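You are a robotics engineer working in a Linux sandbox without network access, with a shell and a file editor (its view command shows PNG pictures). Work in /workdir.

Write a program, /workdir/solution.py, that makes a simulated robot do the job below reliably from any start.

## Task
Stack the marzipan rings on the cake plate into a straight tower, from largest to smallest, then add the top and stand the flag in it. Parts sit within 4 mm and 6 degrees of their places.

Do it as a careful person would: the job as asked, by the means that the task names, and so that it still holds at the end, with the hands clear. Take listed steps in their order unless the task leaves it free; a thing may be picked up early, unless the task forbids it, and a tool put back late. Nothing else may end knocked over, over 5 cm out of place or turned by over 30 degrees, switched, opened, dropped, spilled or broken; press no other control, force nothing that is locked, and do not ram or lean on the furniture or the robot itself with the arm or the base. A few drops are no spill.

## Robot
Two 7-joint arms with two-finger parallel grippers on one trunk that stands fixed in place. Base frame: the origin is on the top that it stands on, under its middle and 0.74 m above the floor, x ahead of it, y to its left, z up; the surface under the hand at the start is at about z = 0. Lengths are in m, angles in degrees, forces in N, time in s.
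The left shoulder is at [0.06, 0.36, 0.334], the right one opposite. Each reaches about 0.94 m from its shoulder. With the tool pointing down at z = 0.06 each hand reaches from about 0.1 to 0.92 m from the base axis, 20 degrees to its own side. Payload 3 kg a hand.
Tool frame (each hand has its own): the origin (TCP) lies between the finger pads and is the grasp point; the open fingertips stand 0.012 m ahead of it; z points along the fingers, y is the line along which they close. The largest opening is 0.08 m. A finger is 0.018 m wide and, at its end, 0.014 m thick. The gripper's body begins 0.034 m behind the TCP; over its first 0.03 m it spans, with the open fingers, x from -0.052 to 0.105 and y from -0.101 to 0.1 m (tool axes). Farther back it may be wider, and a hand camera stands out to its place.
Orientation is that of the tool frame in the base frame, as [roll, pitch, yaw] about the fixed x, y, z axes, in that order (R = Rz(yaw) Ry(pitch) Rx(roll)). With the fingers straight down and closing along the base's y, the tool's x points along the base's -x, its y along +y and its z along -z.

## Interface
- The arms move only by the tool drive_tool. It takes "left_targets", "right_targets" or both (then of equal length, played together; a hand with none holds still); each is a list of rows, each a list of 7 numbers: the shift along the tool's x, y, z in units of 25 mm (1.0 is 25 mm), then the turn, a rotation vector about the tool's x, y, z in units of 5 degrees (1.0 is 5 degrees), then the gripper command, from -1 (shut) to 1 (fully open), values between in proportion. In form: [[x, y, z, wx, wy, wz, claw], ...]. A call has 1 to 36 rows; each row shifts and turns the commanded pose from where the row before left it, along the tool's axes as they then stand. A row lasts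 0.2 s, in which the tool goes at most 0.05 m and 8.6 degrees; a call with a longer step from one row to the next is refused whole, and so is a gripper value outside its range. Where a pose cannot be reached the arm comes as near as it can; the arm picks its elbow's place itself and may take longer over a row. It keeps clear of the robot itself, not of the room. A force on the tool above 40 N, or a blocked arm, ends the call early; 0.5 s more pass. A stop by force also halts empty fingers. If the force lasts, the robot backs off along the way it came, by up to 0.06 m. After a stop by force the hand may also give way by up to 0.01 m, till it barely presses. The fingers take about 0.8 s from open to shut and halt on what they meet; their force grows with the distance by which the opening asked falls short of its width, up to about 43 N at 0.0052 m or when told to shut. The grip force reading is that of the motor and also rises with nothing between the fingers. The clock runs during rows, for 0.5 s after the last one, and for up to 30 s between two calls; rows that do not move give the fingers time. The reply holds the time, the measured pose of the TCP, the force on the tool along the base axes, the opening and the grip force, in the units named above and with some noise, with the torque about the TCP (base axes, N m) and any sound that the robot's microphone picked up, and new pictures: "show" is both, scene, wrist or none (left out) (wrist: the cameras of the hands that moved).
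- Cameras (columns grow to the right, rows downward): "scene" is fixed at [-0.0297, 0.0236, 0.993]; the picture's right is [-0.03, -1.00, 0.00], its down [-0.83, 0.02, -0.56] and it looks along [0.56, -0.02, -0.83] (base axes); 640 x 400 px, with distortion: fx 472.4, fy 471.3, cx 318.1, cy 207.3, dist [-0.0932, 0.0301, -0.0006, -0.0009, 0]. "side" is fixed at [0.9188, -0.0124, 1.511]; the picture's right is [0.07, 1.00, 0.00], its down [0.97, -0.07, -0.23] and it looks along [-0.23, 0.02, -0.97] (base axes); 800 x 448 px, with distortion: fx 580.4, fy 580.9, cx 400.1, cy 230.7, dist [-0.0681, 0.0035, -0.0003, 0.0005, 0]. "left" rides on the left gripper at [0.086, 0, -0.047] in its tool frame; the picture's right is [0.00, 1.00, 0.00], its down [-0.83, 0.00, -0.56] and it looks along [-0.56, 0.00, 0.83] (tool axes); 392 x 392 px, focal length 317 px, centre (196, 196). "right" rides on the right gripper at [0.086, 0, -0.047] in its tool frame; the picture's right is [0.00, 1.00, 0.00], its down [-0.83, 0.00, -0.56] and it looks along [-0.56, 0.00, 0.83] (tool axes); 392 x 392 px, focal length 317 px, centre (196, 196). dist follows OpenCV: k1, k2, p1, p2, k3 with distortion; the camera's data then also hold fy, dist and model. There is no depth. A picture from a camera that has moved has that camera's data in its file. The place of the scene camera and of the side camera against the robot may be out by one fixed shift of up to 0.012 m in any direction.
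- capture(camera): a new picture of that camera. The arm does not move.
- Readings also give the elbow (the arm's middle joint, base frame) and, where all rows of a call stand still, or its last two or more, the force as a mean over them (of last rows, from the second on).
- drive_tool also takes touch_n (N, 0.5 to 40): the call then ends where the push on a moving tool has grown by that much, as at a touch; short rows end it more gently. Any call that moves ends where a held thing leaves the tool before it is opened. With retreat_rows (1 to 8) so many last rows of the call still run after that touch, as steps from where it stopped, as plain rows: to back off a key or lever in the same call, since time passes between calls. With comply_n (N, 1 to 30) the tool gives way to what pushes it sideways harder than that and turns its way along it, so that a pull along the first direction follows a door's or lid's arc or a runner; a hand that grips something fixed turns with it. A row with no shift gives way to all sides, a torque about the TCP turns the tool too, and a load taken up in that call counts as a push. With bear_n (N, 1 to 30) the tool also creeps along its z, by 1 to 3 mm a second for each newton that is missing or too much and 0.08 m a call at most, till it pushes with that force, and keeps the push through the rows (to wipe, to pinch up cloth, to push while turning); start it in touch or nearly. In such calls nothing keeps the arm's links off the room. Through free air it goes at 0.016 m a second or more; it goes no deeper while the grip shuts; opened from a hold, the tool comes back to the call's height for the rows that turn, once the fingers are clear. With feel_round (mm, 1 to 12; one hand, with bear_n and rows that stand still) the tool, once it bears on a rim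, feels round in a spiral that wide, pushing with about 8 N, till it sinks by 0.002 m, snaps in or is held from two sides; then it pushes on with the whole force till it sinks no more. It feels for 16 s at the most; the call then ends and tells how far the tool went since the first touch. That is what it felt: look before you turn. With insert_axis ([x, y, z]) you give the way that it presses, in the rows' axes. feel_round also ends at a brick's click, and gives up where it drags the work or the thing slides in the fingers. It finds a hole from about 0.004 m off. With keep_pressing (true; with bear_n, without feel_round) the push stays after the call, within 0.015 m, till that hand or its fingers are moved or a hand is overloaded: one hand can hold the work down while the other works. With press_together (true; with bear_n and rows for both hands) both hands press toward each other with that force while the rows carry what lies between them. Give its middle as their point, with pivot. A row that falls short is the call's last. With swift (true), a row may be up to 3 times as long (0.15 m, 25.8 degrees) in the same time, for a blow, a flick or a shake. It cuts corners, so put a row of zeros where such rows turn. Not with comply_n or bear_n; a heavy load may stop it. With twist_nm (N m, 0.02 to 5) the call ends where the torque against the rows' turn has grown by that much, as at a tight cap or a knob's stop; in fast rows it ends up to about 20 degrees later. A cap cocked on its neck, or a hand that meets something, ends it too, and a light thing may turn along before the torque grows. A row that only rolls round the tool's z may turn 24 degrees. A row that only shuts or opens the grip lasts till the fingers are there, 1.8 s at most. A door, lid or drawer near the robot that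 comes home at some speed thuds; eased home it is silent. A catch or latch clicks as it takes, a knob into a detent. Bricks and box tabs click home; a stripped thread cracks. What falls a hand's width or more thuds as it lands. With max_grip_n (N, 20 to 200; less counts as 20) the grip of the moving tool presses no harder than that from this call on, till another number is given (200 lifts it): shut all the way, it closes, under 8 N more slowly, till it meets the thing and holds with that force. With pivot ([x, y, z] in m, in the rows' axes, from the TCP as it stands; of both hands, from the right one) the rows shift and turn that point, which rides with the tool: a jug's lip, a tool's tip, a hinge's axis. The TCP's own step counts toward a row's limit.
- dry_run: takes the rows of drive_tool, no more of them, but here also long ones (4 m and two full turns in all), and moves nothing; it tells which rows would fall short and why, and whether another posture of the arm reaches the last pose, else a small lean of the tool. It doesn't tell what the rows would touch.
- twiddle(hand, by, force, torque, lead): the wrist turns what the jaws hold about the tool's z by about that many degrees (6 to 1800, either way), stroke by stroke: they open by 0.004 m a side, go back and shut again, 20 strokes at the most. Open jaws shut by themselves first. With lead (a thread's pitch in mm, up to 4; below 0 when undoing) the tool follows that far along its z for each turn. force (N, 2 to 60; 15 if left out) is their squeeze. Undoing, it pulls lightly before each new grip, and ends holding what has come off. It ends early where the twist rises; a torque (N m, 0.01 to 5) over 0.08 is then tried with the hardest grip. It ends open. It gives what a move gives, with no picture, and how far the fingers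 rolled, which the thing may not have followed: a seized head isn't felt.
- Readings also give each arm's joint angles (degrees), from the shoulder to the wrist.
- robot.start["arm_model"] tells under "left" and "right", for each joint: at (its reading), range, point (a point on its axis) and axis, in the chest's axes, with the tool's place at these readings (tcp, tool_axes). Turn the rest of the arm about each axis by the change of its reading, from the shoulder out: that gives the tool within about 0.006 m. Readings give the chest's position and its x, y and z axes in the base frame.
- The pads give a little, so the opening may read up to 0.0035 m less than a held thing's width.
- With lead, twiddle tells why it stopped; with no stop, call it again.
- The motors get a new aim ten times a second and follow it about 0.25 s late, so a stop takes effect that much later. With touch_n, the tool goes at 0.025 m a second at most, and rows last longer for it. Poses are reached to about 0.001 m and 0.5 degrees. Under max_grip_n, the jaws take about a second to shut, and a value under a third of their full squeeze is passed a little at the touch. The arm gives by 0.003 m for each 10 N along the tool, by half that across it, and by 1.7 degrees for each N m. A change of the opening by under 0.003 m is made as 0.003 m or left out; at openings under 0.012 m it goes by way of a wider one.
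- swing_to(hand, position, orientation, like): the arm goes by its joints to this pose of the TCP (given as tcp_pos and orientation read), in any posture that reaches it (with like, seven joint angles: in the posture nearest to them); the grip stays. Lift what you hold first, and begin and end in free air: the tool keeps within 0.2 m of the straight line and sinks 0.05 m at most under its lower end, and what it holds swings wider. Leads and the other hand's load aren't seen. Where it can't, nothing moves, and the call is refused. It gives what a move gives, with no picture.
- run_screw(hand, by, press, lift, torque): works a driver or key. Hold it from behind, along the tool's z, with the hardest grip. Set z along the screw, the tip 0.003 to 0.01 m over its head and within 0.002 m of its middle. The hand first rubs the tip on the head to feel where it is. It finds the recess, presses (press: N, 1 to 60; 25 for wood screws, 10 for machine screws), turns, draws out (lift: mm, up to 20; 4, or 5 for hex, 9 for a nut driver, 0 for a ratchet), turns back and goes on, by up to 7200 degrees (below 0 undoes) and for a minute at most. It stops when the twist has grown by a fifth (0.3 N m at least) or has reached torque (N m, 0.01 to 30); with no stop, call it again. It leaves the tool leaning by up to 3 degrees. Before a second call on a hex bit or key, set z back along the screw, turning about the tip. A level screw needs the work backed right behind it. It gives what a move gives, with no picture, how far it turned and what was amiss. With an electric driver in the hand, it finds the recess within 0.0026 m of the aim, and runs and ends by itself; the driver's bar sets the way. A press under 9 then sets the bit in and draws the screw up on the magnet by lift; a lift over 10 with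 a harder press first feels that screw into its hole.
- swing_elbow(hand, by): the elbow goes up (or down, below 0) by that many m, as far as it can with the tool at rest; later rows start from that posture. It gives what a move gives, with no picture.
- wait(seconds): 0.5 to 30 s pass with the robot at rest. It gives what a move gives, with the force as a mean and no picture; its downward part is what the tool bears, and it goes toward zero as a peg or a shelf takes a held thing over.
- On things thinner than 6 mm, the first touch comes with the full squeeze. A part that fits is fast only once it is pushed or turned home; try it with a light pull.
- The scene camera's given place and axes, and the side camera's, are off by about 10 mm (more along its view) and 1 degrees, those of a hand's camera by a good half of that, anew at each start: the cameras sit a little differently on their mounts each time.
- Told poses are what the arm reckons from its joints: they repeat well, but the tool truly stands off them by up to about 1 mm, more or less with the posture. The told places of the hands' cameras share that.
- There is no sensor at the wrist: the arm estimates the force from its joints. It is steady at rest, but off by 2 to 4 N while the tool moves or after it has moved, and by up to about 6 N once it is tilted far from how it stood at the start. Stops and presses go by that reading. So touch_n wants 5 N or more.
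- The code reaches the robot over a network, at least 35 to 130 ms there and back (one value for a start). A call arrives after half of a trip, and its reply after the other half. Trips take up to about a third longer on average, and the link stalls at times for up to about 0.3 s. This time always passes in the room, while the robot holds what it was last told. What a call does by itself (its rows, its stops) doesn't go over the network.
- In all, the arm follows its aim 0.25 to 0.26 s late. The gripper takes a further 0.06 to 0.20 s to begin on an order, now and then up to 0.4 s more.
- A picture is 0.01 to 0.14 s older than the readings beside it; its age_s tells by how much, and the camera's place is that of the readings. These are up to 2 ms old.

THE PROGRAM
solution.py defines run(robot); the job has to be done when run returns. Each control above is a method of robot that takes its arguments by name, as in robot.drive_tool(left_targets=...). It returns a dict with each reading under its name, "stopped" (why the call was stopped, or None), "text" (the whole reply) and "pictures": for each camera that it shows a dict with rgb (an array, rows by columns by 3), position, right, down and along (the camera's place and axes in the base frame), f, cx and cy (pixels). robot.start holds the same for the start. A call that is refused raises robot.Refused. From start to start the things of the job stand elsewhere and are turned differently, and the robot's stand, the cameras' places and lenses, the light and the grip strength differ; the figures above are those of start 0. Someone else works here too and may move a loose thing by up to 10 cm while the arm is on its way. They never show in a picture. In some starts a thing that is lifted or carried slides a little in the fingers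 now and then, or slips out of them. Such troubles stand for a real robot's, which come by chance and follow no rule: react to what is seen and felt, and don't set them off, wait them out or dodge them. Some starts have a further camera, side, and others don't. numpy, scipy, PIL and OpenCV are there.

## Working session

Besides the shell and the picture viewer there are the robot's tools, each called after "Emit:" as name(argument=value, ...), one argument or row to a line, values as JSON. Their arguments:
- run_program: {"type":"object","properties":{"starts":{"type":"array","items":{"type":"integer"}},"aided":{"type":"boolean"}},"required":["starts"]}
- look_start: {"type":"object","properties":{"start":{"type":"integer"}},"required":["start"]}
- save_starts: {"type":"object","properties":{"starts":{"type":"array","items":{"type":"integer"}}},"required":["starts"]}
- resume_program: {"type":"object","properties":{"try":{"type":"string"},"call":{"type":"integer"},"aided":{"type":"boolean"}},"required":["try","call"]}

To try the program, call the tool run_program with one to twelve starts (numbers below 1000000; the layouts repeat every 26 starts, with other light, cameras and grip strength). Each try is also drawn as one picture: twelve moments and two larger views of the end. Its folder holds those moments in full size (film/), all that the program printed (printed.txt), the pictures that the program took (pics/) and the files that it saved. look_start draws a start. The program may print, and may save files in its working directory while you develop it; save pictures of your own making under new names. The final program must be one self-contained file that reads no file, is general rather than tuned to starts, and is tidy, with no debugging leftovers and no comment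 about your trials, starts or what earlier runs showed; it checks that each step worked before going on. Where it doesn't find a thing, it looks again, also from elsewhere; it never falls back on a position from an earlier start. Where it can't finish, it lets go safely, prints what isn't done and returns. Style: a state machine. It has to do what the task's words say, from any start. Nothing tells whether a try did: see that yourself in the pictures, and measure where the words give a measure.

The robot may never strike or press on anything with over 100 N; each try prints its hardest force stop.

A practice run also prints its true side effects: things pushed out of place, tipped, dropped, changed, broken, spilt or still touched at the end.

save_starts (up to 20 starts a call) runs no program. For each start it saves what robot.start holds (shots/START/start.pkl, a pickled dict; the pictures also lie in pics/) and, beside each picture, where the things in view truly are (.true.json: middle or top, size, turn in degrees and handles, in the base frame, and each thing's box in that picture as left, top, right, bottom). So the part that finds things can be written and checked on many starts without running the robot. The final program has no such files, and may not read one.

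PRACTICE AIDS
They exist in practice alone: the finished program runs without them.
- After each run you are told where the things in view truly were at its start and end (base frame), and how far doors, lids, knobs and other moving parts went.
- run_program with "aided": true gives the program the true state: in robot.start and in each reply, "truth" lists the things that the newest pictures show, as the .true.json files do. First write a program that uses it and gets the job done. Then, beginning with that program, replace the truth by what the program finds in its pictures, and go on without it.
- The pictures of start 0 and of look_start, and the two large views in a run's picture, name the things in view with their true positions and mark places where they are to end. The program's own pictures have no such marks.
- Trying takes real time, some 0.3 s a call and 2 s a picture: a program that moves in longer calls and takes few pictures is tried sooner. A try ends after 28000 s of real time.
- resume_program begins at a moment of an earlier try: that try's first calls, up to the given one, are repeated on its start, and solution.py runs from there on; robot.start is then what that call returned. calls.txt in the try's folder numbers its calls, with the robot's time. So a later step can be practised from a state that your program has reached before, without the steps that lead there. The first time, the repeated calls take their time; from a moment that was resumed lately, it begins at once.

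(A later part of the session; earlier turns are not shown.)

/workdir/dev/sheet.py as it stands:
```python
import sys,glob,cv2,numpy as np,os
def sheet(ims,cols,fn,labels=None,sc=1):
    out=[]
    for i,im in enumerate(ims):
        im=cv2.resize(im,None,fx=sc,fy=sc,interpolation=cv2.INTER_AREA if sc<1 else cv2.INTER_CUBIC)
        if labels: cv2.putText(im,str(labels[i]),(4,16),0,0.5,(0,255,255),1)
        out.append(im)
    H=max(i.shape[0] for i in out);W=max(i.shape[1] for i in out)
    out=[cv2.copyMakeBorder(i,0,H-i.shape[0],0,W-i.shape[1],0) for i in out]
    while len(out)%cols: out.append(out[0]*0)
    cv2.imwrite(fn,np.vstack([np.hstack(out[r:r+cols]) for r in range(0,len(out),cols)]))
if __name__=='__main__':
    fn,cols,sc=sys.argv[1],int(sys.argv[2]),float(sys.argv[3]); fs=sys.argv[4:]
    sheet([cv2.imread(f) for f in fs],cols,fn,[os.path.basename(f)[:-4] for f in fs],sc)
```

```bash
cd /workdir/dev && cat p3_motion.py p4_grips.py
```

```text
# -------------------------------------------------------------------- motion

DOWN = np.diag([-1.0, 1.0, -1.0])
OPEN = 0.08
# The hand behind its fingers, as boxes in the tool frame: palm, camera bracket and flange.
HAND = (([-0.033, -0.102, -0.2], [0.033, 0.102, -0.034]),
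        ([-0.054, -0.026, -0.11], [0.107, 0.026, -0.034]),
        ([-0.047, -0.047, -0.2], [0.047, 0.047, -0.09]))
HAND_CORNERS = np.concatenate([box_corners(*box) for box in HAND])
ARM_RADIUS = 0.058
MAX_ROWS = 36


class Setback(Exception):
    """A step did not work; the job takes stock and tries again."""


def attitude(yaw, pitch=0.0):
    """Tool axes, fingers down.  A pitch above zero raises the camera's side."""
    return turn("z", yaw) @ DOWN @ turn("y", pitch)


class Room:
    """What a hand has to keep clear of: parts, the ground and the leaflet.

    The leaflet leans back from behind the board, so all that strip is kept clear.
    """

    def __init__(self, bodies, board):
        self.points = np.concatenate([np.zeros((0, 3))] + [body.points() for body in bodies])
        self.board = board

    def ground_gap(self, points):
        over_board = True
        if self.board:
            over_board = box_distance(self.board.local(points)[:, :2], *BOARD) < 6 * MM
        return (points[:, 2] - over_board * BOARD_HEIGHT).min()

    def leaflet_gap(self, points):
        if not self.board:
            return np.inf
        x, y, z = self.board.local(points).T
        face = 0.9 * (x - BOARD[0][0] + 0.02 + 0.45 * z)
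        beside = np.abs(y - np.mean(BOARD, axis=0)[1]) - 0.32
        beyond = np.stack([face, beside, z - 0.255], axis=1)
        return box_distance(beyond, [-2] * 3, [0] * 3).min()

    def clearance(self, hand, pose, opening, load=None):
        """The least gap between these and the arm, the hand or the load in its fingers."""
        local = pose.local(self.points)
        local = local[np.abs(local[:, :2]).max(axis=1) < 0.2]
        mirrored = np.column_stack([local[:, 0], np.abs(local[:, 1]), local[:, 2]])
        gaps = [box_distance(mirrored, *box).min(initial=1) for box in finger_boxes(opening)]
        corners = pose.world(HAND_CORNERS)
        gaps += [box_distance(local, *box).min(initial=1) - 3 * MM for box in HAND]
        gaps += [self.ground_gap(corners) - 3 * MM, self.leaflet_gap(corners)]
        arm = hand.forearm(pose)
        tall = self.points[self.points[:, 2] > 0.08]
        gaps += [np.linalg.norm(tall[:, None] - arm, axis=-1).min(initial=1) - ARM_RADIUS,
                 self.leaflet_gap(arm) - ARM_RADIUS]
        if load:
            points = load.points()
            box = points.min(axis=0), points.max(axis=0)
            gaps += [box_distance(local, *box).min(initial=1),
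                     self.leaflet_gap(pose.world(box_corners(*box)))]
        return min(gaps)

    def route(self, hand, goal, opening, load):
        """The lowest way to the goal that keeps well clear: straight, or up, across and down."""
        ends = [(pose, self.clearance(hand, pose, opening, load)) for pose in (hand.pose, goal)]

        def slack(pose):
            wanted = min(gap - 2 * MM + 0.3 * (apart(pose.pos, end.pos)
                                               + 0.1 * np.linalg.norm(pose.axes - end.axes))
                         for end, gap in ends)
            return self.clearance(hand, pose, opening, load) - min(wanted, 0.02)

        ways = [[goal]]
        for height in np.arange(min(hand.pose.pos[2], goal.pos[2]) + 0.03, 0.46, 0.03):
            ways.append([hand.within_reach(end.shifted(UP * (height - end.pos[2])))
                         for end, _ in ends if end.pos[2] < height] + [goal])
        for way in ways:
            if all(slack(pose) >= 0 for leg in zip([hand.pose] + way, way)
                   for pose in hand.between(*leg, np.linspace(0, 1, hand.steps(*leg, 0.02) + 1))):
                return way
        raise Setback("there is no clear way")


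class Hand:
    REACH = 0.695
    MAX_TWIST = 125

    def __init__(self, robot, name):
        self.robot, self.name = robot, name
        self.side = 1 if name == "left" else -1
        self.shoulder = np.add(robot.start["chest position"],
                               robot.start["arm_model"][name]["point"][1])
        self.rest = Pose(self.shoulder + [0.6, 0.1 * self.side, 0.0], attitude(0))
        self.note(robot.start)
        self.opening = OPEN
        self.camera = Camera(self.pose, robot.start["pictures"][name])

    def note(self, reply):
        axes = Rotation.from_euler("xyz", reply[f"{self.name}_orientation"], degrees=True)
        self.pose = Pose(np.array(reply[f"{self.name}_tcp_pos"]), axes.as_matrix())
        self.gap = reply[f"{self.name}_finger_gap"]
        self.squeeze = reply[f"{self.name}_grasp_force"]
        self.joints = reply[f"{self.name}_joint angles"]
        self.elbow = np.array(reply[f"{self.name}_elbow"])

    @property
    def holding(self):
        return self.squeeze > 1 and self.gap > max(self.opening + 0.5 * MM, 3 * MM)

    @property
    def contorted(self):
        return abs(self.joints[2]) > 50

    def forearm(self, pose):
        """Middles of balls that fill the arm's end.  The forearm bulges to the inner side."""
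        wrist, axis = self.wrist(pose), pose.axes[:, 2]
        back = unit(self.shoulder - wrist)
        to_elbow = unit(back + min(1.3 * (0.8 - self.stretch(pose)), 0.6) * UP)
        inward = self.side * unit(np.cross(back, axis))
        return np.array([pose.pos - 0.207 * axis] + [
            wrist + along * to_elbow + aside * inward
            for along, aside in ((0, 0), (0, 0.07), (0.07, 0), (0.07, 0.06), (0.14, 0.03))])

    def wrist(self, pose):
        axis = pose.axes[:, 2]
        flange = pose.pos - 0.207 * axis
        back = self.shoulder - flange
        return flange + 0.088 * unit(back - (back @ axis) * axis)

    def stretch(self, pose):
        return np.linalg.norm(self.wrist(pose) - self.shoulder)

    @property
    def elbow_swing(self):
        """How far the elbow has swung aside from its highest place."""
        line = unit(self.wrist(self.pose) - self.shoulder)
        return angle_between(unit(np.cross(line, UP)), unit(np.cross(line, self.elbow - self.shoulder)))

    def easy_yaw(self, place):
        """The yaw at which the last joint is in the middle of its range."""
        x, y, _ = place - self.shoulder
        return np.degrees(np.arctan2(y, x)) - 45 * self.side

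    def twist(self, pose):
        level = rotation(-lean_vector(-pose.axes[:, 2])) @ pose.axes @ DOWN
        yaw = np.degrees(np.arctan2(level[1, 0], level[0, 0]))
        return (yaw - self.easy_yaw(pose.pos) + 180) % 360 - 180

    def yaw(self, pose):
        return self.easy_yaw(pose.pos) + self.twist(pose)

    def reaches(self, pose):
        return 0.235 < self.stretch(pose) < self.REACH and abs(self.twist(pose)) < self.MAX_TWIST

    def within_reach(self, pose):
        while self.stretch(pose) > self.REACH:
            pose = pose.shifted(5 * MM * unit((self.shoulder - pose.pos) * [1, 1, 0]))
        return pose

    def facing(self, target, distance, axes):
        """The pose with these axes from which the camera looks straight at the target."""
        mount = self.camera.told
        return Pose(target - axes @ (mount.pos + distance * mount.axes[:, 2]), axes)

    def steps(self, start, goal, pace):
        """Rows needed from pose to pose."""
        lean = angle_between(start.axes[:, 2], goal.axes[:, 2])
        swing = lean + abs(self.yaw(goal) - self.yaw(start))
        return int(max(np.linalg.norm(goal.pos - start.pos) / pace, swing / 7.5)) + 1

    def between(self, start, goal, shares):
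        """Poses part of the way along, turning the way round that the last joint allows."""
        first, last = (np.concatenate([pose.pos, lean_vector(-pose.axes[:, 2]), [self.yaw(pose)]])
                       for pose in (start, goal))
        for share in shares:
            mix = first + share * (last - first)
            yield Pose(mix[:3], rotation(mix[3:6]) @ attitude(mix[6]))

    def move(self, way, pace=0.045, touch=None, look=False):
        """Go through the poses; return the picture from the end if asked to look.

        With `touch` the move is slow and ends early at that force.
        """
        if self.elbow_swing > 20:
            self.note(self.robot.swing_elbow(hand=self.name, by=0.3))
        poses = [self.pose]
        for goal in way:
            if touch:
                lengths = [1] * self.steps(poses[-1], goal, 4.5 * MM)
            else:
                lengths = [0.4] + [1] * (self.steps(poses[-1], goal, pace) - 1) + [0.5, 0.15]
            poses += self.between(poses[-1], goal, np.cumsum(lengths) / sum(lengths))
        rows = [[*a.local(b.pos) / 0.025,
                 *Rotation.from_matrix(a.axes.T @ b.axes).as_rotvec(degrees=True) / 5]
                for a, b in zip(poses, poses[1:] + poses[-1:])]
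        was_holding = self.holding
        reply = self.drive(rows, look, **({"touch_n": touch} if touch else {}))
        if was_holding and not self.holding:
            raise Setback("it slipped out of the fingers")
        if not touch and np.linalg.norm(self.pose.pos - way[-1].pos) > 8 * MM:
            raise Setback(f"the {self.name} hand fell short: {reply['stopped']}")
        if look:
            shots = reply["pictures"] or self.robot.capture(camera=self.name)["pictures"]
            return Picture(self.camera, shots[self.name], self.pose.pos, self.gap)
        return None

    def set_fingers(self, opening):
        self.opening = opening
        self.drive([[0] * 6] * 3, False, max_grip_n=20)

    def drive(self, rows, look, **options):
        rows = [[float(value) for value in (*row, 2 * self.opening / OPEN - 1)] for row in rows]
        while True:
            chunk, rows = rows[:MAX_ROWS], rows[MAX_ROWS:]
            reply = self.robot.drive_tool(**{f"{self.name}_targets": chunk}, **options,
                                          show="wrist" if look and not rows else "none")
            self.note(reply)
            if reply["stopped"] or not rows:
                return reply

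    def straighten(self):
        """Bring the elbow back up, with the hand at its place of rest."""
        self.note(self.robot.swing_to(hand=self.name, position=self.rest.pos.tolist(),
                                      orientation=[180, 0, 180], like=[0, 20, 0, 110, 0, 50, 0]))


# --------------------------------------------------------------------- grips

# Marzipan dents from about 7 N on, so the fingers close only `squeeze` past its width.
# `radius` is where the fingers hold a ring's wall, or 0 to hold the part across.
# `tips` is the height of the fingertips above the part's underside.
Hold = namedtuple("Hold", "radius width squeeze opening tips")
Grip = namedtuple("Grip", "hand pose opening")
APPROACH = 0.045
# The fingers that hold the first ring stand over the plate's rim, so they hold it
# higher up and let it go just above the plate's floor.
RIM_LIFT = 4 * MM


def hold_for(shape):
    width = 2 * shape.radius
    if shape is FLAG:
        return Hold(0, width, width, 0.032, 90 * MM)
    if width > 0.07:
        return Hold(shape.radius - WALL / 2, WALL, 2.8 * MM, 0.034,
                    5 * MM if shape is RINGS[0] else 3 * MM)
    return Hold(0, width, 4.5 * MM, width + 0.014, 3 * MM)


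def fingertips(pose, opening):
    tips = box_corners(*finger_boxes(opening)[0])
    return pose.world(np.concatenate([tips, tips * [1, -1, 1]]))


def strain(hand, pose):
    """Cost of a pose for the arm: it likes a middling twist and some reach to spare."""
    stretch = hand.stretch(pose)
    return (hand.twist(pose) / 100) ** 2 + max(stretch - 0.64, 0.29 - stretch, 0) / 0.05


def crowding(clearance):
    return np.inf if clearance < 0.5 * MM else max(0.016 - clearance, 0) ** 2 / 0.007 ** 2


def cheapest(options, further_cost):
    """The best of (cost, option) pairs; the further cost is worked out only where it matters."""
    least, best = np.inf, None
    for cost, option in sorted(options, key=lambda pair: pair[0]):
        if cost >= least:
            break
        cost += further_cost(option)
        if cost < least:
            least, best = cost, option
    return best


def plan_grip(part, hands, room):
    """The best way to take the part, with the fingers square to it and clear of the rest."""
    hold, frame = hold_for(part.shape), part.frame
    options = []
    for yaw, pitch, side in product(range(0, 360, 10), (0, -12, 15, -20, 28),
                                    (1, -1) if hold.radius else (0,)):
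        axes = frame.axes @ attitude(yaw, pitch)
        ahead = 12 * MM * np.cos(np.radians(pitch)) + 9 * MM * np.sin(np.radians(abs(pitch)))
        pose = Pose(part.pos + (hold.tips + ahead) * part.axis + side * hold.radius * axes[:, 1],
                    axes)
        rise = max(1.5 * MM - room.ground_gap(fingertips(pose, hold.opening)), 0)
        if rise > 4.5 * MM:
            continue
        pose = pose.shifted(rise * part.axis)
        cost = abs(pitch) / 10 + rise / (1.5 * MM)
        if part.cloth is not None:
            cost += abs(part.cloth @ axes[:, 1]) + 0.5 * (part.cloth @ axes[:, 0] > 0)
        for hand in hands:
            if hand.reaches(pose) and hand.reaches(pose.backed(APPROACH)):
                across = max(-hand.side * part.pos[1], 0) / 0.05
                options.append((cost + across + strain(hand, pose), Grip(hand, pose, hold.opening)))
    grip = cheapest(options, lambda grip: crowding(room.clearance(*grip)))
    if not grip:
        raise Setback("there is no room to take it")
    return grip


def placing_pose(load, seat, yaw):
    """The tool pose that puts the load (a body in the tool frame) upright on the seat."""
    axes = turn("z", yaw) @ rotation(-lean_vector(DOWN @ load.axis)) @ DOWN
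    return Pose(seat - axes @ load.pos, axes)


def plan_placing(hand, load, seat, room):
    """The best yaw for setting the load down."""
    options = []
    for yaw in range(0, 360, 15):
        pose = placing_pose(load, seat, yaw)
        if hand.reaches(pose) and hand.reaches(pose.shifted(0.07 * UP)):
            swing = abs(hand.yaw(pose) - hand.yaw(hand.pose))
            options.append((strain(hand, pose) + swing / 90, yaw))
    yaw = cheapest(options, lambda yaw: crowding(
        room.clearance(hand, placing_pose(load, seat, yaw), hand.gap + 0.012) - 5 * MM))
    if yaw is None:
        raise Setback("there is no room to set it down")
    return yaw


def plan_view(hand, target, distance, yaw, pitch, room, screens):
    """A pose near the one asked for from which the target is seen free of the screens."""
    options = []
    for turned, tipped, farther in product(range(-180, 180, 20), (0, -12, 15, -30), (1, 1.3, 1.7)):
        pose = hand.facing(target, distance * farther, attitude(yaw + turned, pitch + tipped))
        if pitch + tipped > -20 and hand.reaches(pose):
            swing = abs(hand.yaw(pose) - yaw)
            cost = swing / 60 + abs(tipped) / 15 + 3 * (farther - 1) + strain(hand, pose)
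            options.append((cost, pose))

    def hindrance(pose):
        eye = pose.world(hand.camera.told.pos)
        hidden = any(screen.covers(eye, target[None], 0.025)[0] for screen in screens)
        return 3 * hidden + crowding(room.clearance(hand, pose, OPEN) - 0.01)

    pose = cheapest(options, hindrance)
    if not pose:
        raise Setback("there is no room to look")
    return pose
```

```bash
cd /workdir/dev && cat p5_job.py tail_dev.py
```

```text
# ----------------------------------------------------------------------- job

ORDER = RINGS + [TOP, FLAG]
FLAG_DEPTH = 24.5 * MM
HOVER = 0.055
WELL_PLACED = 2.2 * MM
MAX_TRIES = 7
MAX_SETBACKS = 25
# Yaw, pitch, distance and aim beside the plate of the views that calibrate a camera.
CALIBRATION_VIEWS = ((-20, 0, 0.32, 0.12), (45, -12, 0.23, 0.0), (90, 15, 0.38, 0.15),
                     (135, 0, 0.3, 0.08))


class Job:
    """The state machine.  Each state does one step and returns the next state."""

    def __init__(self, robot):
        self.robot = robot
        self.hands = [Hand(robot, "left"), Hand(robot, "right")]
        self.hand = self.hands[0]
        self.uncalibrated = list(self.hands)
        self.plate = self.holder = self.board = self.overview = None
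        self.plate_found = False
        self.loose = {}
        self.tower = []
        self.grip = self.load = self.last_seen = None
        self.tries = Counter()
        self.faults = []

    def run(self):
        state, setbacks = self.choose, 0
        while state:
            try:
                state = state()
            except (Setback, self.robot.Refused) as trouble:
                setbacks += 1
                print(f"{self.shape.name}: {trouble}")
                state = self.recover if setbacks < MAX_SETBACKS else self.finish

    # ---- states

    def choose(self):
        if self.uncalibrated or not self.plate_found:
            return self.find_plate
        if len(self.tower) == len(ORDER):
            return self.finish
        self.tries[self.shape] += 1
        if self.tries[self.shape] > MAX_TRIES:
            return self.finish
        return self.inspect if self.shape in self.loose else self.search

    def find_plate(self):
        for picture in self.lookouts(self.uncalibrated[:1] or self.hands):
            if not self.plate_found:
                self.spot_plate(picture)
            if not self.board:
                self.spot_board(picture)
            if self.plate_found and self.board:
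                self.overview = picture
                return self.calibrate if self.uncalibrated else self.choose
        self.faults.append("the plate or the board was not found")
        return self.finish

    def calibrate(self):
        """Learn how the camera sits on the hand from views of the plate and the parts."""
        hand, plate, camera = self.hand, self.plate, self.hand.camera
        pictures = [self.overview]
        for yaw, pitch, distance, aside in CALIBRATION_VIEWS:
            target = plate.middle + [0.03, hand.side * aside, 0]
            pictures.append(self.look(hand, target, distance, -hand.side * yaw, pitch))
        fit([(picture, plate) for picture in pictures], {plate: LEVEL}, (), WIDEST, camera)
        if not all(compare([picture], plate, ()).good(seen=0) for picture in pictures):
            self.plate_found, camera.mount = False, camera.told
            raise Setback("the views of the plate disagree")
        camera.doubt = MM
        self.discover(pictures)
        beliefs = {body: LEVEL if body.tilt < 2 else LOOSE
                   for body in self.bodies() if body.shape is not FLAG}
        fit(list(product(pictures, beliefs)), beliefs, self.screens(), NARROW, camera)
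        self.board = Pose(self.holder.pos, self.board.axes)
        if FLAG in self.loose:
            self.stand_flag(pictures)
        self.uncalibrated.remove(hand)
        return self.choose

    def search(self):
        """Look for the part from place after place; then once more, taking nothing as known."""
        for _ in range(2):
            for picture in self.lookouts(self.hands):
                self.refresh(picture)
                if self.shape in self.loose:
                    return self.inspect
            self.loose = {shape: body for shape, body in self.loose.items() if shape is FLAG}
        self.faults.append(f"the {self.shape.name} was not found")
        return self.finish

    def inspect(self):
        """Measure the part from near by and again from just above the grip."""
        shape = self.shape
        part = self.loose[shape]
        self.last_seen = part.pos
        grip = plan_grip(part, self.hands, self.room(shape))
        hand = grip.hand
        first = self.look(hand, part.middle, 0.17 + max(2 * shape.radius, shape.height) / 2,
                          hand.yaw(grip.pose))
        self.refresh(first)
        if shape not in self.loose:
            raise Setback("it is no longer where it was")
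        part = self.loose[shape]
        grip = plan_grip(part, [hand], self.room(shape))
        hand.opening = grip.opening
        second = self.travel(grip.pose.backed(APPROACH), look=True)
        found = self.settle([first, second], part)
        if not (found.good() and compare([second], found.body, self.screens(shape)).good(seen=0)):
            raise Setback("the two views of it disagree")
        self.loose[shape] = found.body
        start, end = part.frame, found.body.frame
        if np.linalg.norm(end.pos - start.pos) > 5 * MM or angle_between(part.axis, found.body.axis) > 7:
            return self.choose
        self.grip = Pose(end.world(start.local(grip.pose.pos)),
                         end.axes @ start.axes.T @ grip.pose.axes)
        return self.grasp

    def grasp(self):
        hand, hold = self.hand, hold_for(self.shape)
        hand.move([self.grip], touch=8)
        if np.linalg.norm(hand.pose.pos - self.grip.pos) > 3 * MM:
            raise Setback("the fingers met something on the way down")
        hand.set_fingers(hold.width - hold.squeeze)
        if not hand.holding or abs(hand.gap - hold.width) > 4 * MM:
            raise Setback("the fingers did not close on it")
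        part = self.loose.pop(self.shape)
        self.load = part.carried(hand.pose, TOOL)
        hand.move([hand.pose.shifted(0.035 * part.axis)], pace=0.02)
        return self.carry

    def carry(self):
        """Bring the part over the tower and see how it and the tower stand."""
        yaw = plan_placing(self.hand, self.load, self.seat(), self.room(self.shape, tower=False))
        above = self.seat() + UP * (FLAG_DEPTH + 0.03 if self.shape is FLAG else HOVER)
        picture = self.travel(placing_pose(self.load, above, yaw), look=True)
        self.see_load(picture)
        self.see_tower(picture)
        return self.set_down

    def set_down(self):
        self.put(self.seat())
        return self.verify

    def verify(self):
        """Measure the part on the tower; it is taken again if it does not sit well."""
        shape, hand = self.shape, self.hand
        part, pictures = self.loose.pop(shape), []
        yaw = hand.yaw(hand.pose)
        for turned in (0, -np.copysign(80, hand.twist(hand.pose))):
            self.loose[shape] = part
            pictures.append(self.look(hand, part.middle, 0.2 + shape.height / 2, yaw + turned))
            self.see_plate(pictures[-1])
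            found = self.settle(pictures, part)
            off = apart(found.body.pos, self.seat())
            sits = (found.good(seen=0.25) and abs(found.body.pos[2] - self.seat()[2]) < 4 * MM
                    and found.body.tilt < (6 if shape is FLAG else 4))
            if sits and off < WELL_PLACED and shape is not FLAG:
                break
        del self.loose[shape]
        if sits and off < WELL_PLACED + 0.3 * MM * self.tries[shape]:
            print(f"{shape.name}: in place, {off / MM:.1f} mm and {found.body.tilt:.1f} degrees off")
            self.tower.append(found.body)
            self.last_seen = None
        elif found.good(seen=0.25):
            print(f"{shape.name}: {off / MM:.1f} mm and {found.body.tilt:.1f} degrees off")
            self.loose[shape] = found.body
        return self.choose

    def recover(self):
        """Get the hand empty and free again."""
        hand = self.hand
        if self.load and hand.holding:
            self.put_aside()
            return self.choose
        if self.load:
            self.last_seen, self.load = hand.pose.world(self.load.pos), None
        if hand.squeeze > 1:
            hand.set_fingers(min(hand.gap + 0.012, OPEN))
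        if hand.pose.pos[2] < 0.3:
            hand.move([hand.within_reach(hand.pose.backed(0.04))], pace=0.02)
        return self.choose

    def finish(self):
        """Let go of anything still held, take the hands away and say what is left undone."""
        for step in (self.put_aside, self.let_go, self.rest_hands):
            try:
                step()
            except (Setback, self.robot.Refused) as trouble:
                self.faults.append(str(trouble))
        left = [shape.name for shape in ORDER[len(self.tower):]]
        print("Not done: " + ", ".join(left) if left else "The tower is complete.")
        for fault in self.faults:
            print(fault)

    # ---- what is known

    @property
    def shape(self):
        """The part whose turn it is."""
        return ORDER[min(len(self.tower), len(ORDER) - 1)]

    def seat(self):
        """Where that part belongs."""
        if self.shape is FLAG:
            return self.tower[-1].pos + UP * (TOP.height - FLAG_DEPTH)
        return self.plate.pos + UP * (PLATE_FLOOR + len(self.tower) * RINGS[0].height)

    def bodies(self):
        return [body for body in (self.plate, self.holder, *self.tower, *self.loose.values()) if body]

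    def screens(self, shape=None):
        """The bodies that hide or blur the outline of this shape."""
        return [body for body in self.bodies() if body.shape not in (shape, PLATE)]

    def room(self, without=None, tower=True):
        return Room([body for body in self.bodies() if body.shape is not without
                     and (tower or body not in (self.plate, *self.tower))], self.board)

    # ---- seeing

    def spot_plate(self, picture):
        for place in likely_places(picture, PLATE, BOARD_HEIGHT, 3):
            found = match([picture], Body(PLATE, place), Belief((0.03,) * 3, LEVEL.tilt),
                          self.screens())
            if found.good(seen=0.3) and abs(found.body.pos[2] - BOARD_HEIGHT) < 0.03:
                self.move_plate(np.append(found.body.pos[:2], BOARD_HEIGHT))
                self.plate_found = True
                return

    def move_plate(self, place):
        for body in self.tower:
            body.pos = body.pos + (place - self.plate.pos)
        self.plate = Body(PLATE, place)

    def spot_board(self, picture):
        """Find the flag holder as the round thing about which the board's edges fit."""
        boards = []
        for place in likely_places(picture, HOLDER, BOARD_HEIGHT, 12):
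            found = match([picture], Body(HOLDER, place), LEVEL, (), NARROW)
            if found.good():
                boards += [Pose(found.body.pos, turn("z", yaw)) for yaw in np.arange(-30, 31)]
        board = max(boards, key=lambda board: board_contrast(picture, board), default=None)
        if board and board_contrast(picture, board) > 25:
            self.board, self.holder = board, Body(HOLDER, board.pos)
            self.stand_flag([picture])

    def stand_flag(self, pictures):
        flag = Body(FLAG, self.holder.pos)
        flag.cloth = max(np.roll(spokes(24), -6, axis=0) @ self.board.axes.T,
                         key=lambda direction: cloth_share(pictures, flag, direction))
        self.loose[FLAG] = flag

    def settle(self, pictures, guess):
        """Fit a part near a guess; it counts as lying level if that fits about as well."""
        others = self.screens(guess.shape)
        if guess.shape is FLAG:
            return match(pictures, guess, Belief((MM, MM, 3 * MM), (4, 4, 4)), others)
        free = match(pictures, guess, LOOSE, others)
        levels = (0, BOARD_HEIGHT, self.seat()[2])
        height = min(levels, key=lambda z: abs(z - free.body.pos[2]))
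        level = match(pictures, Body(guess.shape, np.append(free.body.pos[:2], height)),
                      LEVEL, others, NARROW)
        return level if level.share > free.share - 0.07 else free

    def discover(self, pictures):
        """Find in the first picture the parts whose places are unknown; the others check them."""
        accounted = [body.shape for body in (*self.bodies(), self.load) if body]
        finds = []
        for shape in (shape for shape in ORDER[:-1] if shape not in accounted):
            for place in likely_places(pictures[0], shape, BOARD_HEIGHT, 3):
                found = match(pictures[:1], Body(shape, place), LOOSE, self.screens())
                if found.share > 0.5 and -0.012 < found.body.lowest < 0.035:
                    found = self.settle(pictures, found.body)
                    if found.good(seen=0.45) and -0.006 < found.body.lowest < 0.032:
                        finds.append(found)
        for found in sorted(finds, key=lambda f: abs(f.body.lowest - 0.006) / 0.1 - f.share):
            body = found.body
            if body.shape not in self.loose and all(
                    apart(body.pos, other.pos) > 0.015 for other in self.screens()):
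                self.loose[body.shape] = body

    def refresh(self, picture):
        """Bring all that the picture shows up to date."""
        self.see_plate(picture)
        for shape, body in list(self.loose.items()):
            due = shape is self.shape
            if due or shape is not FLAG and compare([picture], body, self.screens(shape)).seen > 0.5:
                found = self.settle([picture], body)
                if found.good(seen=0.25) and found.body.lowest > -0.006:
                    self.loose[shape] = found.body
                else:
                    del self.loose[shape]
        self.discover([picture])

    def see_plate(self, picture):
        others = self.screens() + ([self.load.carried(TOOL, picture.tool)] if self.load else [])
        found = match([picture], self.plate, Belief((3 * MM, 3 * MM, 0.1 * MM), LEVEL.tilt), others)
        if found.good(seen=0.2):
            self.move_plate(found.body.pos)
        elif found.seen > 0.2 and found.share < 0.4:
            self.plate_found = False
            raise Setback("the plate is no longer where it was")

    def see_tower(self, picture):
        self.see_plate(picture)
        if self.shape is FLAG:
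            found = match([picture], self.tower[-1], LEVEL,
                          [*self.screens(TOP), self.load.carried(TOOL, picture.tool)], NARROW)
            if found.good(seen=0.25):
                self.tower[-1] = found.body

    def see_load(self, picture):
        """See whether the part has slid in the fingers; return whether it has."""
        expected = self.load.carried(TOOL, picture.tool)
        if self.shape is FLAG:
            belief = Belief((8 * MM, 3 * MM, 2 * MM), (2, 4, 1), picture.tool.axes)
        else:
            belief = Belief((4 * MM, 0.7 * MM, 4 * MM), (3, 8, 1), picture.tool.axes)
        before = compare([picture], expected, ())
        found = match([picture], expected, belief, ())
        if found.share < before.share + 0.15 and self.shape is not FLAG:
            return False
        self.load = found.body.carried(picture.tool, TOOL)
        return True

    # ---- moving

    def travel(self, goal, look=False):
        hand = self.hand
        way = self.room().route(hand, goal, max(hand.gap, hand.opening), self.load)
        return hand.move(way, 0.035 if self.load else 0.045, look=look)

    def use(self, hand):
        """Give the work to this hand, with the other one out of its way."""
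        for other in self.hands:
            away = np.linalg.norm(other.pose.pos - other.rest.pos) > 0.02
            if away and other is not hand or other.contorted:
                self.hand = other
                self.travel(other.rest)
                if other.contorted:
                    other.straighten()
        self.hand = hand

    def rest_hands(self):
        self.use(None)

    def look(self, hand, target, distance, yaw, pitch=0):
        self.use(hand)
        hand.opening = OPEN
        screens = [body for body in self.tower if apart(body.pos, target) > 0.08]
        return self.travel(plan_view(hand, target, distance, yaw, pitch, self.room(), screens), True)

    def lookouts(self, hands):
        """Yield pictures of where the part was last seen, then of all that is within reach."""
        spots = [] if self.last_seen is None else [(*self.last_seen[:2], 0.36, 10)]
        spots += [(0.58, 0.22 * hand.side, 0.53, 34) for hand in hands]
        spots += [(x, y * hand.side, 0.37, 34) for hand in hands
                  for x, y in ((0.72, 0.1), (0.45, 0.1), (0.4, 0.42), (0.72, 0.42))]
        for x, y, distance, pitch in spots:
            hand = max(hands, key=lambda hand: hand.side * y)
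            yield self.look(hand, np.array([x, y, BOARD_HEIGHT]), distance, 0, pitch)

    def put(self, seat):
        """Lower the load from above onto the seat, by touch, and let it go."""
        hand, shape = self.hand, self.load.shape
        yaw = np.degrees(np.arctan2(*(hand.pose.axes @ placing_pose(self.load, seat, 0).axes.T)[1::-1, 0]))
        near = seat + UP * (FLAG_DEPTH + 4 * MM if shape is FLAG else 0.01)
        picture = hand.move([placing_pose(self.load, near, yaw)], pace=0.02, look=True)
        if self.see_load(picture):
            hand.move([placing_pose(self.load, near, yaw)], pace=0.02)
        end = seat + UP * (RIM_LIFT if shape is RINGS[0] else -2 * MM)
        hand.move([placing_pose(self.load, end, yaw)], touch=5)
        if hand.pose.world(self.load.pos)[2] > seat[2] + 9 * MM:
            raise Setback("it met something on the way down")
        self.let_go()
        self.loose[shape].pos = seat

    def let_go(self):
        hand = self.hand
        if self.load:
            self.loose[self.load.shape] = self.load.carried(TOOL, hand.pose)
            self.load = None
            hand.set_fingers(min(hand.gap + 0.013, OPEN))
            hand.move([hand.pose.backed(0.035)], pace=0.025)

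    def put_aside(self):
        """Set the load down on the nearest free spot of the board; the flag, in its holder."""
        if not self.load:
            return
        hand, shape = self.hand, self.load.shape
        spots = [self.holder.pos]
        if shape is not FLAG:
            ranges = [np.arange(low + shape.radius, high - shape.radius, 0.02)
                      for low, high in zip(*BOARD)]
            spots = self.board.world(np.array(list(product(*ranges, [0.0]))))

        def cost(spot):
            gap = min(apart(spot, body.pos) - body.shape.radius - shape.radius
                      for body in self.bodies())
            return apart(spot, hand.rest.pos) + 20 * max(0.045 - gap, 0)

        spot = min(spots, key=cost)
        yaw = plan_placing(hand, self.load, spot, self.room(HOLDER))
        self.travel(placing_pose(self.load, spot + HOVER * UP, yaw))
        self.put(spot)


def run(robot):
    Job(robot).run()


import pickle as _pickle, time as _time, traceback as _tb, sys as _sys


class _Rec:
    def __init__(self, robot):
        self.robot, self.start, self.Refused, self.log, self.job, self.n = robot, robot.start, robot.Refused, [], None, 0
        self.cpu = _time.process_time(); self.truth = {}

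    def __getattr__(self, name):
        def call(**kw):
            f = _sys._getframe(1); stack = []
            while f: stack.append(f.f_code.co_name); f = f.f_back
            stack = [s for s in stack[::-1] if hasattr(Job, s) and s not in ('run',)]
            cpu = _time.process_time() - self.cpu
            rep = getattr(self.robot, name)(**kw); self.n += 1
            job = self.job; h = job.hand.name if job.hand else 'left'
            tag = '/'.join(stack) + ' ' + job.shape.name
            snap = dict(bodies=[(b.shape.name, b.pos.copy(), b.axis.copy()) for b in job.bodies()], load=job.load and (job.load.shape.name, job.load.pos.copy(), job.load.axis.copy()), mounts={x.name: tuple(x.camera.mount) for x in job.hands}, n=self.n)
            self.log.append((tag, {**rep, 'snap': snap}))
            if h + '_tcp_pos' in rep:
                rows = kw.get(h + '_targets', [])
                extra = ''
                for o in rep.get('truth') or []:
                    nm = f"{o['size'][0] * 1000:.0f} mm ring" if o['name'] == 'marzipan ring' else o['name'].split()[-1]
                    c = np.array(o['centre'])
                    if nm == job.shape.name and job.load:
                        ax = Rotation.from_euler('xyz', rep[h + '_orientation'], degrees=True).as_matrix()
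                        extra += f" held true {np.round((c - rep[h + '_tcp_pos']) @ ax * 1000, 1)} tilt {o['tilt']} est {np.round(job.load.middle * 1000, 1)}"
                    elif nm in self.truth and nm not in ('leaflet',) and np.linalg.norm(c - self.truth[nm]) > 0.0025:
                        extra += f" MOVED {nm} {self.truth[nm]}->{c} tilt {o['tilt']}"
                    self.truth[nm] = c
                print(f"   [{self.n}] t={rep['time_s']} cpu={cpu:.1f} {tag} {h[0]} {name if name != 'drive_tool' else len(rows)} p={rep[h + '_tcp_pos']} o={rep[h + '_orientation']} F={rep[h + '_contact_force']} gap={rep[h + '_finger_gap']} {rep[h + '_grasp_force']} q={[round(q) for q in rep[h + '_joint angles']]} {(rep['stopped'] or '')[:110]}{extra}")
            self.cpu = _time.process_time()
            return rep
        return call


def run(robot):
    rec = _Rec(robot)
    rec.job = job = Job(rec)
    try:
        job.run()
    except Exception:
        _tb.print_exc(file=_sys.stdout)
    finally:
        for h in job.hands: print(h.name, 'mount', np.round(h.camera.told.local(h.camera.mount.pos) * 1000, 1))
        _pickle.dump((robot.start, rec.log), open('log.pkl', 'wb'))
```

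View /workdir/start0/pics/000_scene.png

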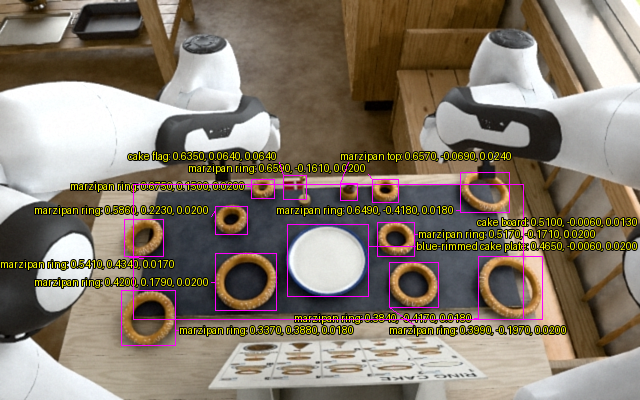

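```bash
cd /workdir && ls; ls tries 2>/dev/null | head -40; cat dev/common.py; cat dev/plantest.py; ls dev
```

```text
dev
pics
runs
shots
solution.py
start0
v
import sys,pickle,time; sys.path.insert(0,'/workdir/dev')
from sheet import sheet
import glob
src=''.join(open(f).read() for f in sorted(glob.glob('/workdir/dev/p[0-9]_*.py')))
exec(compile(src,'sol','exec'))
np.set_printoptions(precision=2,suppress=True,linewidth=200)
def tool_of(r,h): return Pose(np.array(r[h+'_tcp_pos']),Rotation.from_euler('xyz',r[h+'_orientation'],degrees=True).as_matrix())
def load(run):
    st,log=pickle.load(open(f'/workdir/runs/{run}/log.pkl','rb'))
    cams={h:Camera(tool_of(st,h),st['pictures'][h]) for h in('left','right')}
    P=[]
    for tag,r in log:
        for h,s in r['pictures'].items():
            if h in cams and h+'_tcp_pos' in r:
                p=Picture(cams[h],s,r[h+'_tcp_pos'],r[h+'_finger_gap']); p.tag=tag; p.hand=h; p.truth=r.get('truth'); P.append(p)
    return st,cams,P
def tbody(o):
    n=o['name']; c=np.array(o['centre'])
    sh=RINGS[round((.145-o['size'][0])/.01)] if n=='marzipan ring' else TOP if 'top' in n else PLATE if 'plate' in n else FLAG if 'flag' in n else None
    if sh is None: return None
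    if sh is FLAG: c=c-.02*np.array([np.cos(np.radians(o['yaw'])),np.sin(np.radians(o['yaw'])),0])
    b=Body(sh,c-UP*sh.height/2); b.ttilt=o['tilt']; return b
def tbodies(T): return {b.shape:b for b in map(tbody,T) if b}
def draw(p,bodies,others=(),sc=2):
    im=cv2.resize(p.rgb[...,::-1].astype('u1'),None,fx=sc,fy=sc,interpolation=cv2.INTER_CUBIC)
    for b in bodies:
        e=find_edges(p,b,[o for o in others if o is not b],1.5*MM); ok=e.found&(abs(edge_misses(p,b,e)[0])<2.2)
        for u,k in zip(p.project(b.frame.world(e.points))[0],ok):
            cv2.circle(im,tuple(int(a) for a in (u+.5)*sc*8-4),9,(0,255,0) if k else (255,0,255),-1,cv2.LINE_AA,3)
    return im
def mount(c): return c.told.local(c.mount.pos)*1000,np.degrees(Rotation.from_matrix(c.told.axes.T@c.mount.axes).as_rotvec())

def use_mounts(cams):
    M=pickle.load(open('/workdir/v/mounts.pkl','rb'))
    for c in cams.values():
        k=tuple(np.round(c.told.pos,7))
        if k in M: c.mount=Pose(*M[k]); c.doubt=MM
exec(open('/workdir/dev/common.py').read())
import json
class R: pass
def truth(s):
    T={}
    for f in glob.glob(f'/workdir/shots/{s}/pics/*.true.json'):
        d=json.load(open(f)); d=d if isinstance(d,list) else d.get('things',d)
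        for o in d: T[(o['name'],round(o['size'][0],3))]=o
    return list(T.values())
worst=[]
for s in range(26):
    r=R(); r.start=pickle.load(open(f'/workdir/shots/{s}/start.pkl','rb'))
    J=Job(r); TT=truth(s); T=tbodies(TT); bo=[o for o in TT if 'board' in o['name']][0]
    J.plate=T.pop(PLATE); J.plate.pos[2]=BOARD_HEIGHT; T[FLAG].pos[2]=BOARD_HEIGHT; J.holder=Body(HOLDER,T[FLAG].pos); J.board=Pose(J.holder.pos,turn('z',bo['yaw']-90)); T[FLAG].cloth=J.board.axes[:,1]
    for sh,b in T.items():
        if b.ttilt>3 and sh is not FLAG:
            l=J.board.local(b.pos)[:2]; d=np.concatenate([BOARD[0]-l,l-BOARD[1]]); k=d.argmax(); out=J.board.axes[:,k%2]*(1 if k>1 else -1)
            m=b.middle; b.axis=unit(UP+np.tan(np.radians(b.ttilt))*out); b.pos=m-b.axis*sh.height/2; b.pos[2]-=b.lowest
        elif sh is not FLAG: b.pos[2]=BOARD_HEIGHT if b.pos[2]>.006 else 0
    J.loose=T; line=f'{s}:'; t0=time.time()
    for h in J.hands: h.pose=h.rest
    for sh in ORDER:
        try:
            b=J.loose[sh]; g=plan_grip(b,J.hands,J.room(sh)); h=g.hand; c=J.room(sh).clearance(*g)
            pitch=np.degrees(np.arcsin((b.frame.axes.T@g.pose.axes)[2,0])); rise=(b.frame.local(g.pose.pos)[2]-hold_for(sh).tips-.012)*1000
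            v=plan_view(h,b.middle,.21,h.yaw(g.pose),0,J.room(),J.tower); n1=len(J.room().route(h,v,OPEN,None)); h.pose=v
            n2=len(J.room().route(h,g.pose.backed(APPROACH),g.opening,None))
            load=J.loose.pop(sh).carried(g.pose,TOOL); h.pose=g.pose.shifted(.035*b.axis); h.gap=hold_for(sh).width
            yaw=plan_placing(h,load,J.seat(),J.room(sh,False)); goal=placing_pose(load,J.seat()+UP*HOVER,yaw)
            w=J.room().route(h,goal,h.gap,load); h.pose=h.rest
            line+=f' | {h.name[0]}{h.twist(g.pose):.0f} c{c*1000:.0f}'+(f' p{pitch:.0f}' if abs(pitch)>1 else '')+(f' r{rise:.0f}' if rise>.5 else '')+(f' T{b.tilt:.0f}' if b.tilt>3 else '')+f' {n1}{n2}{len(w)}'
        except Setback as e: line+=f' | FAIL {sh.name} {e} {b.pos}'; J.loose.pop(sh,None)
        J.tower.append(Body(sh,J.seat()))
    print(line,f'{time.time()-t0:.1f}s')
build.sh
common.py
explore_005.py
explore_lib.py
p1_shapes.py
p2_vision.py
p3_motion.py
p4_grips.py
p5_job.py
plantest.py
profilefit.py
shapefit.py
sheet.py
tail_dev.py
```

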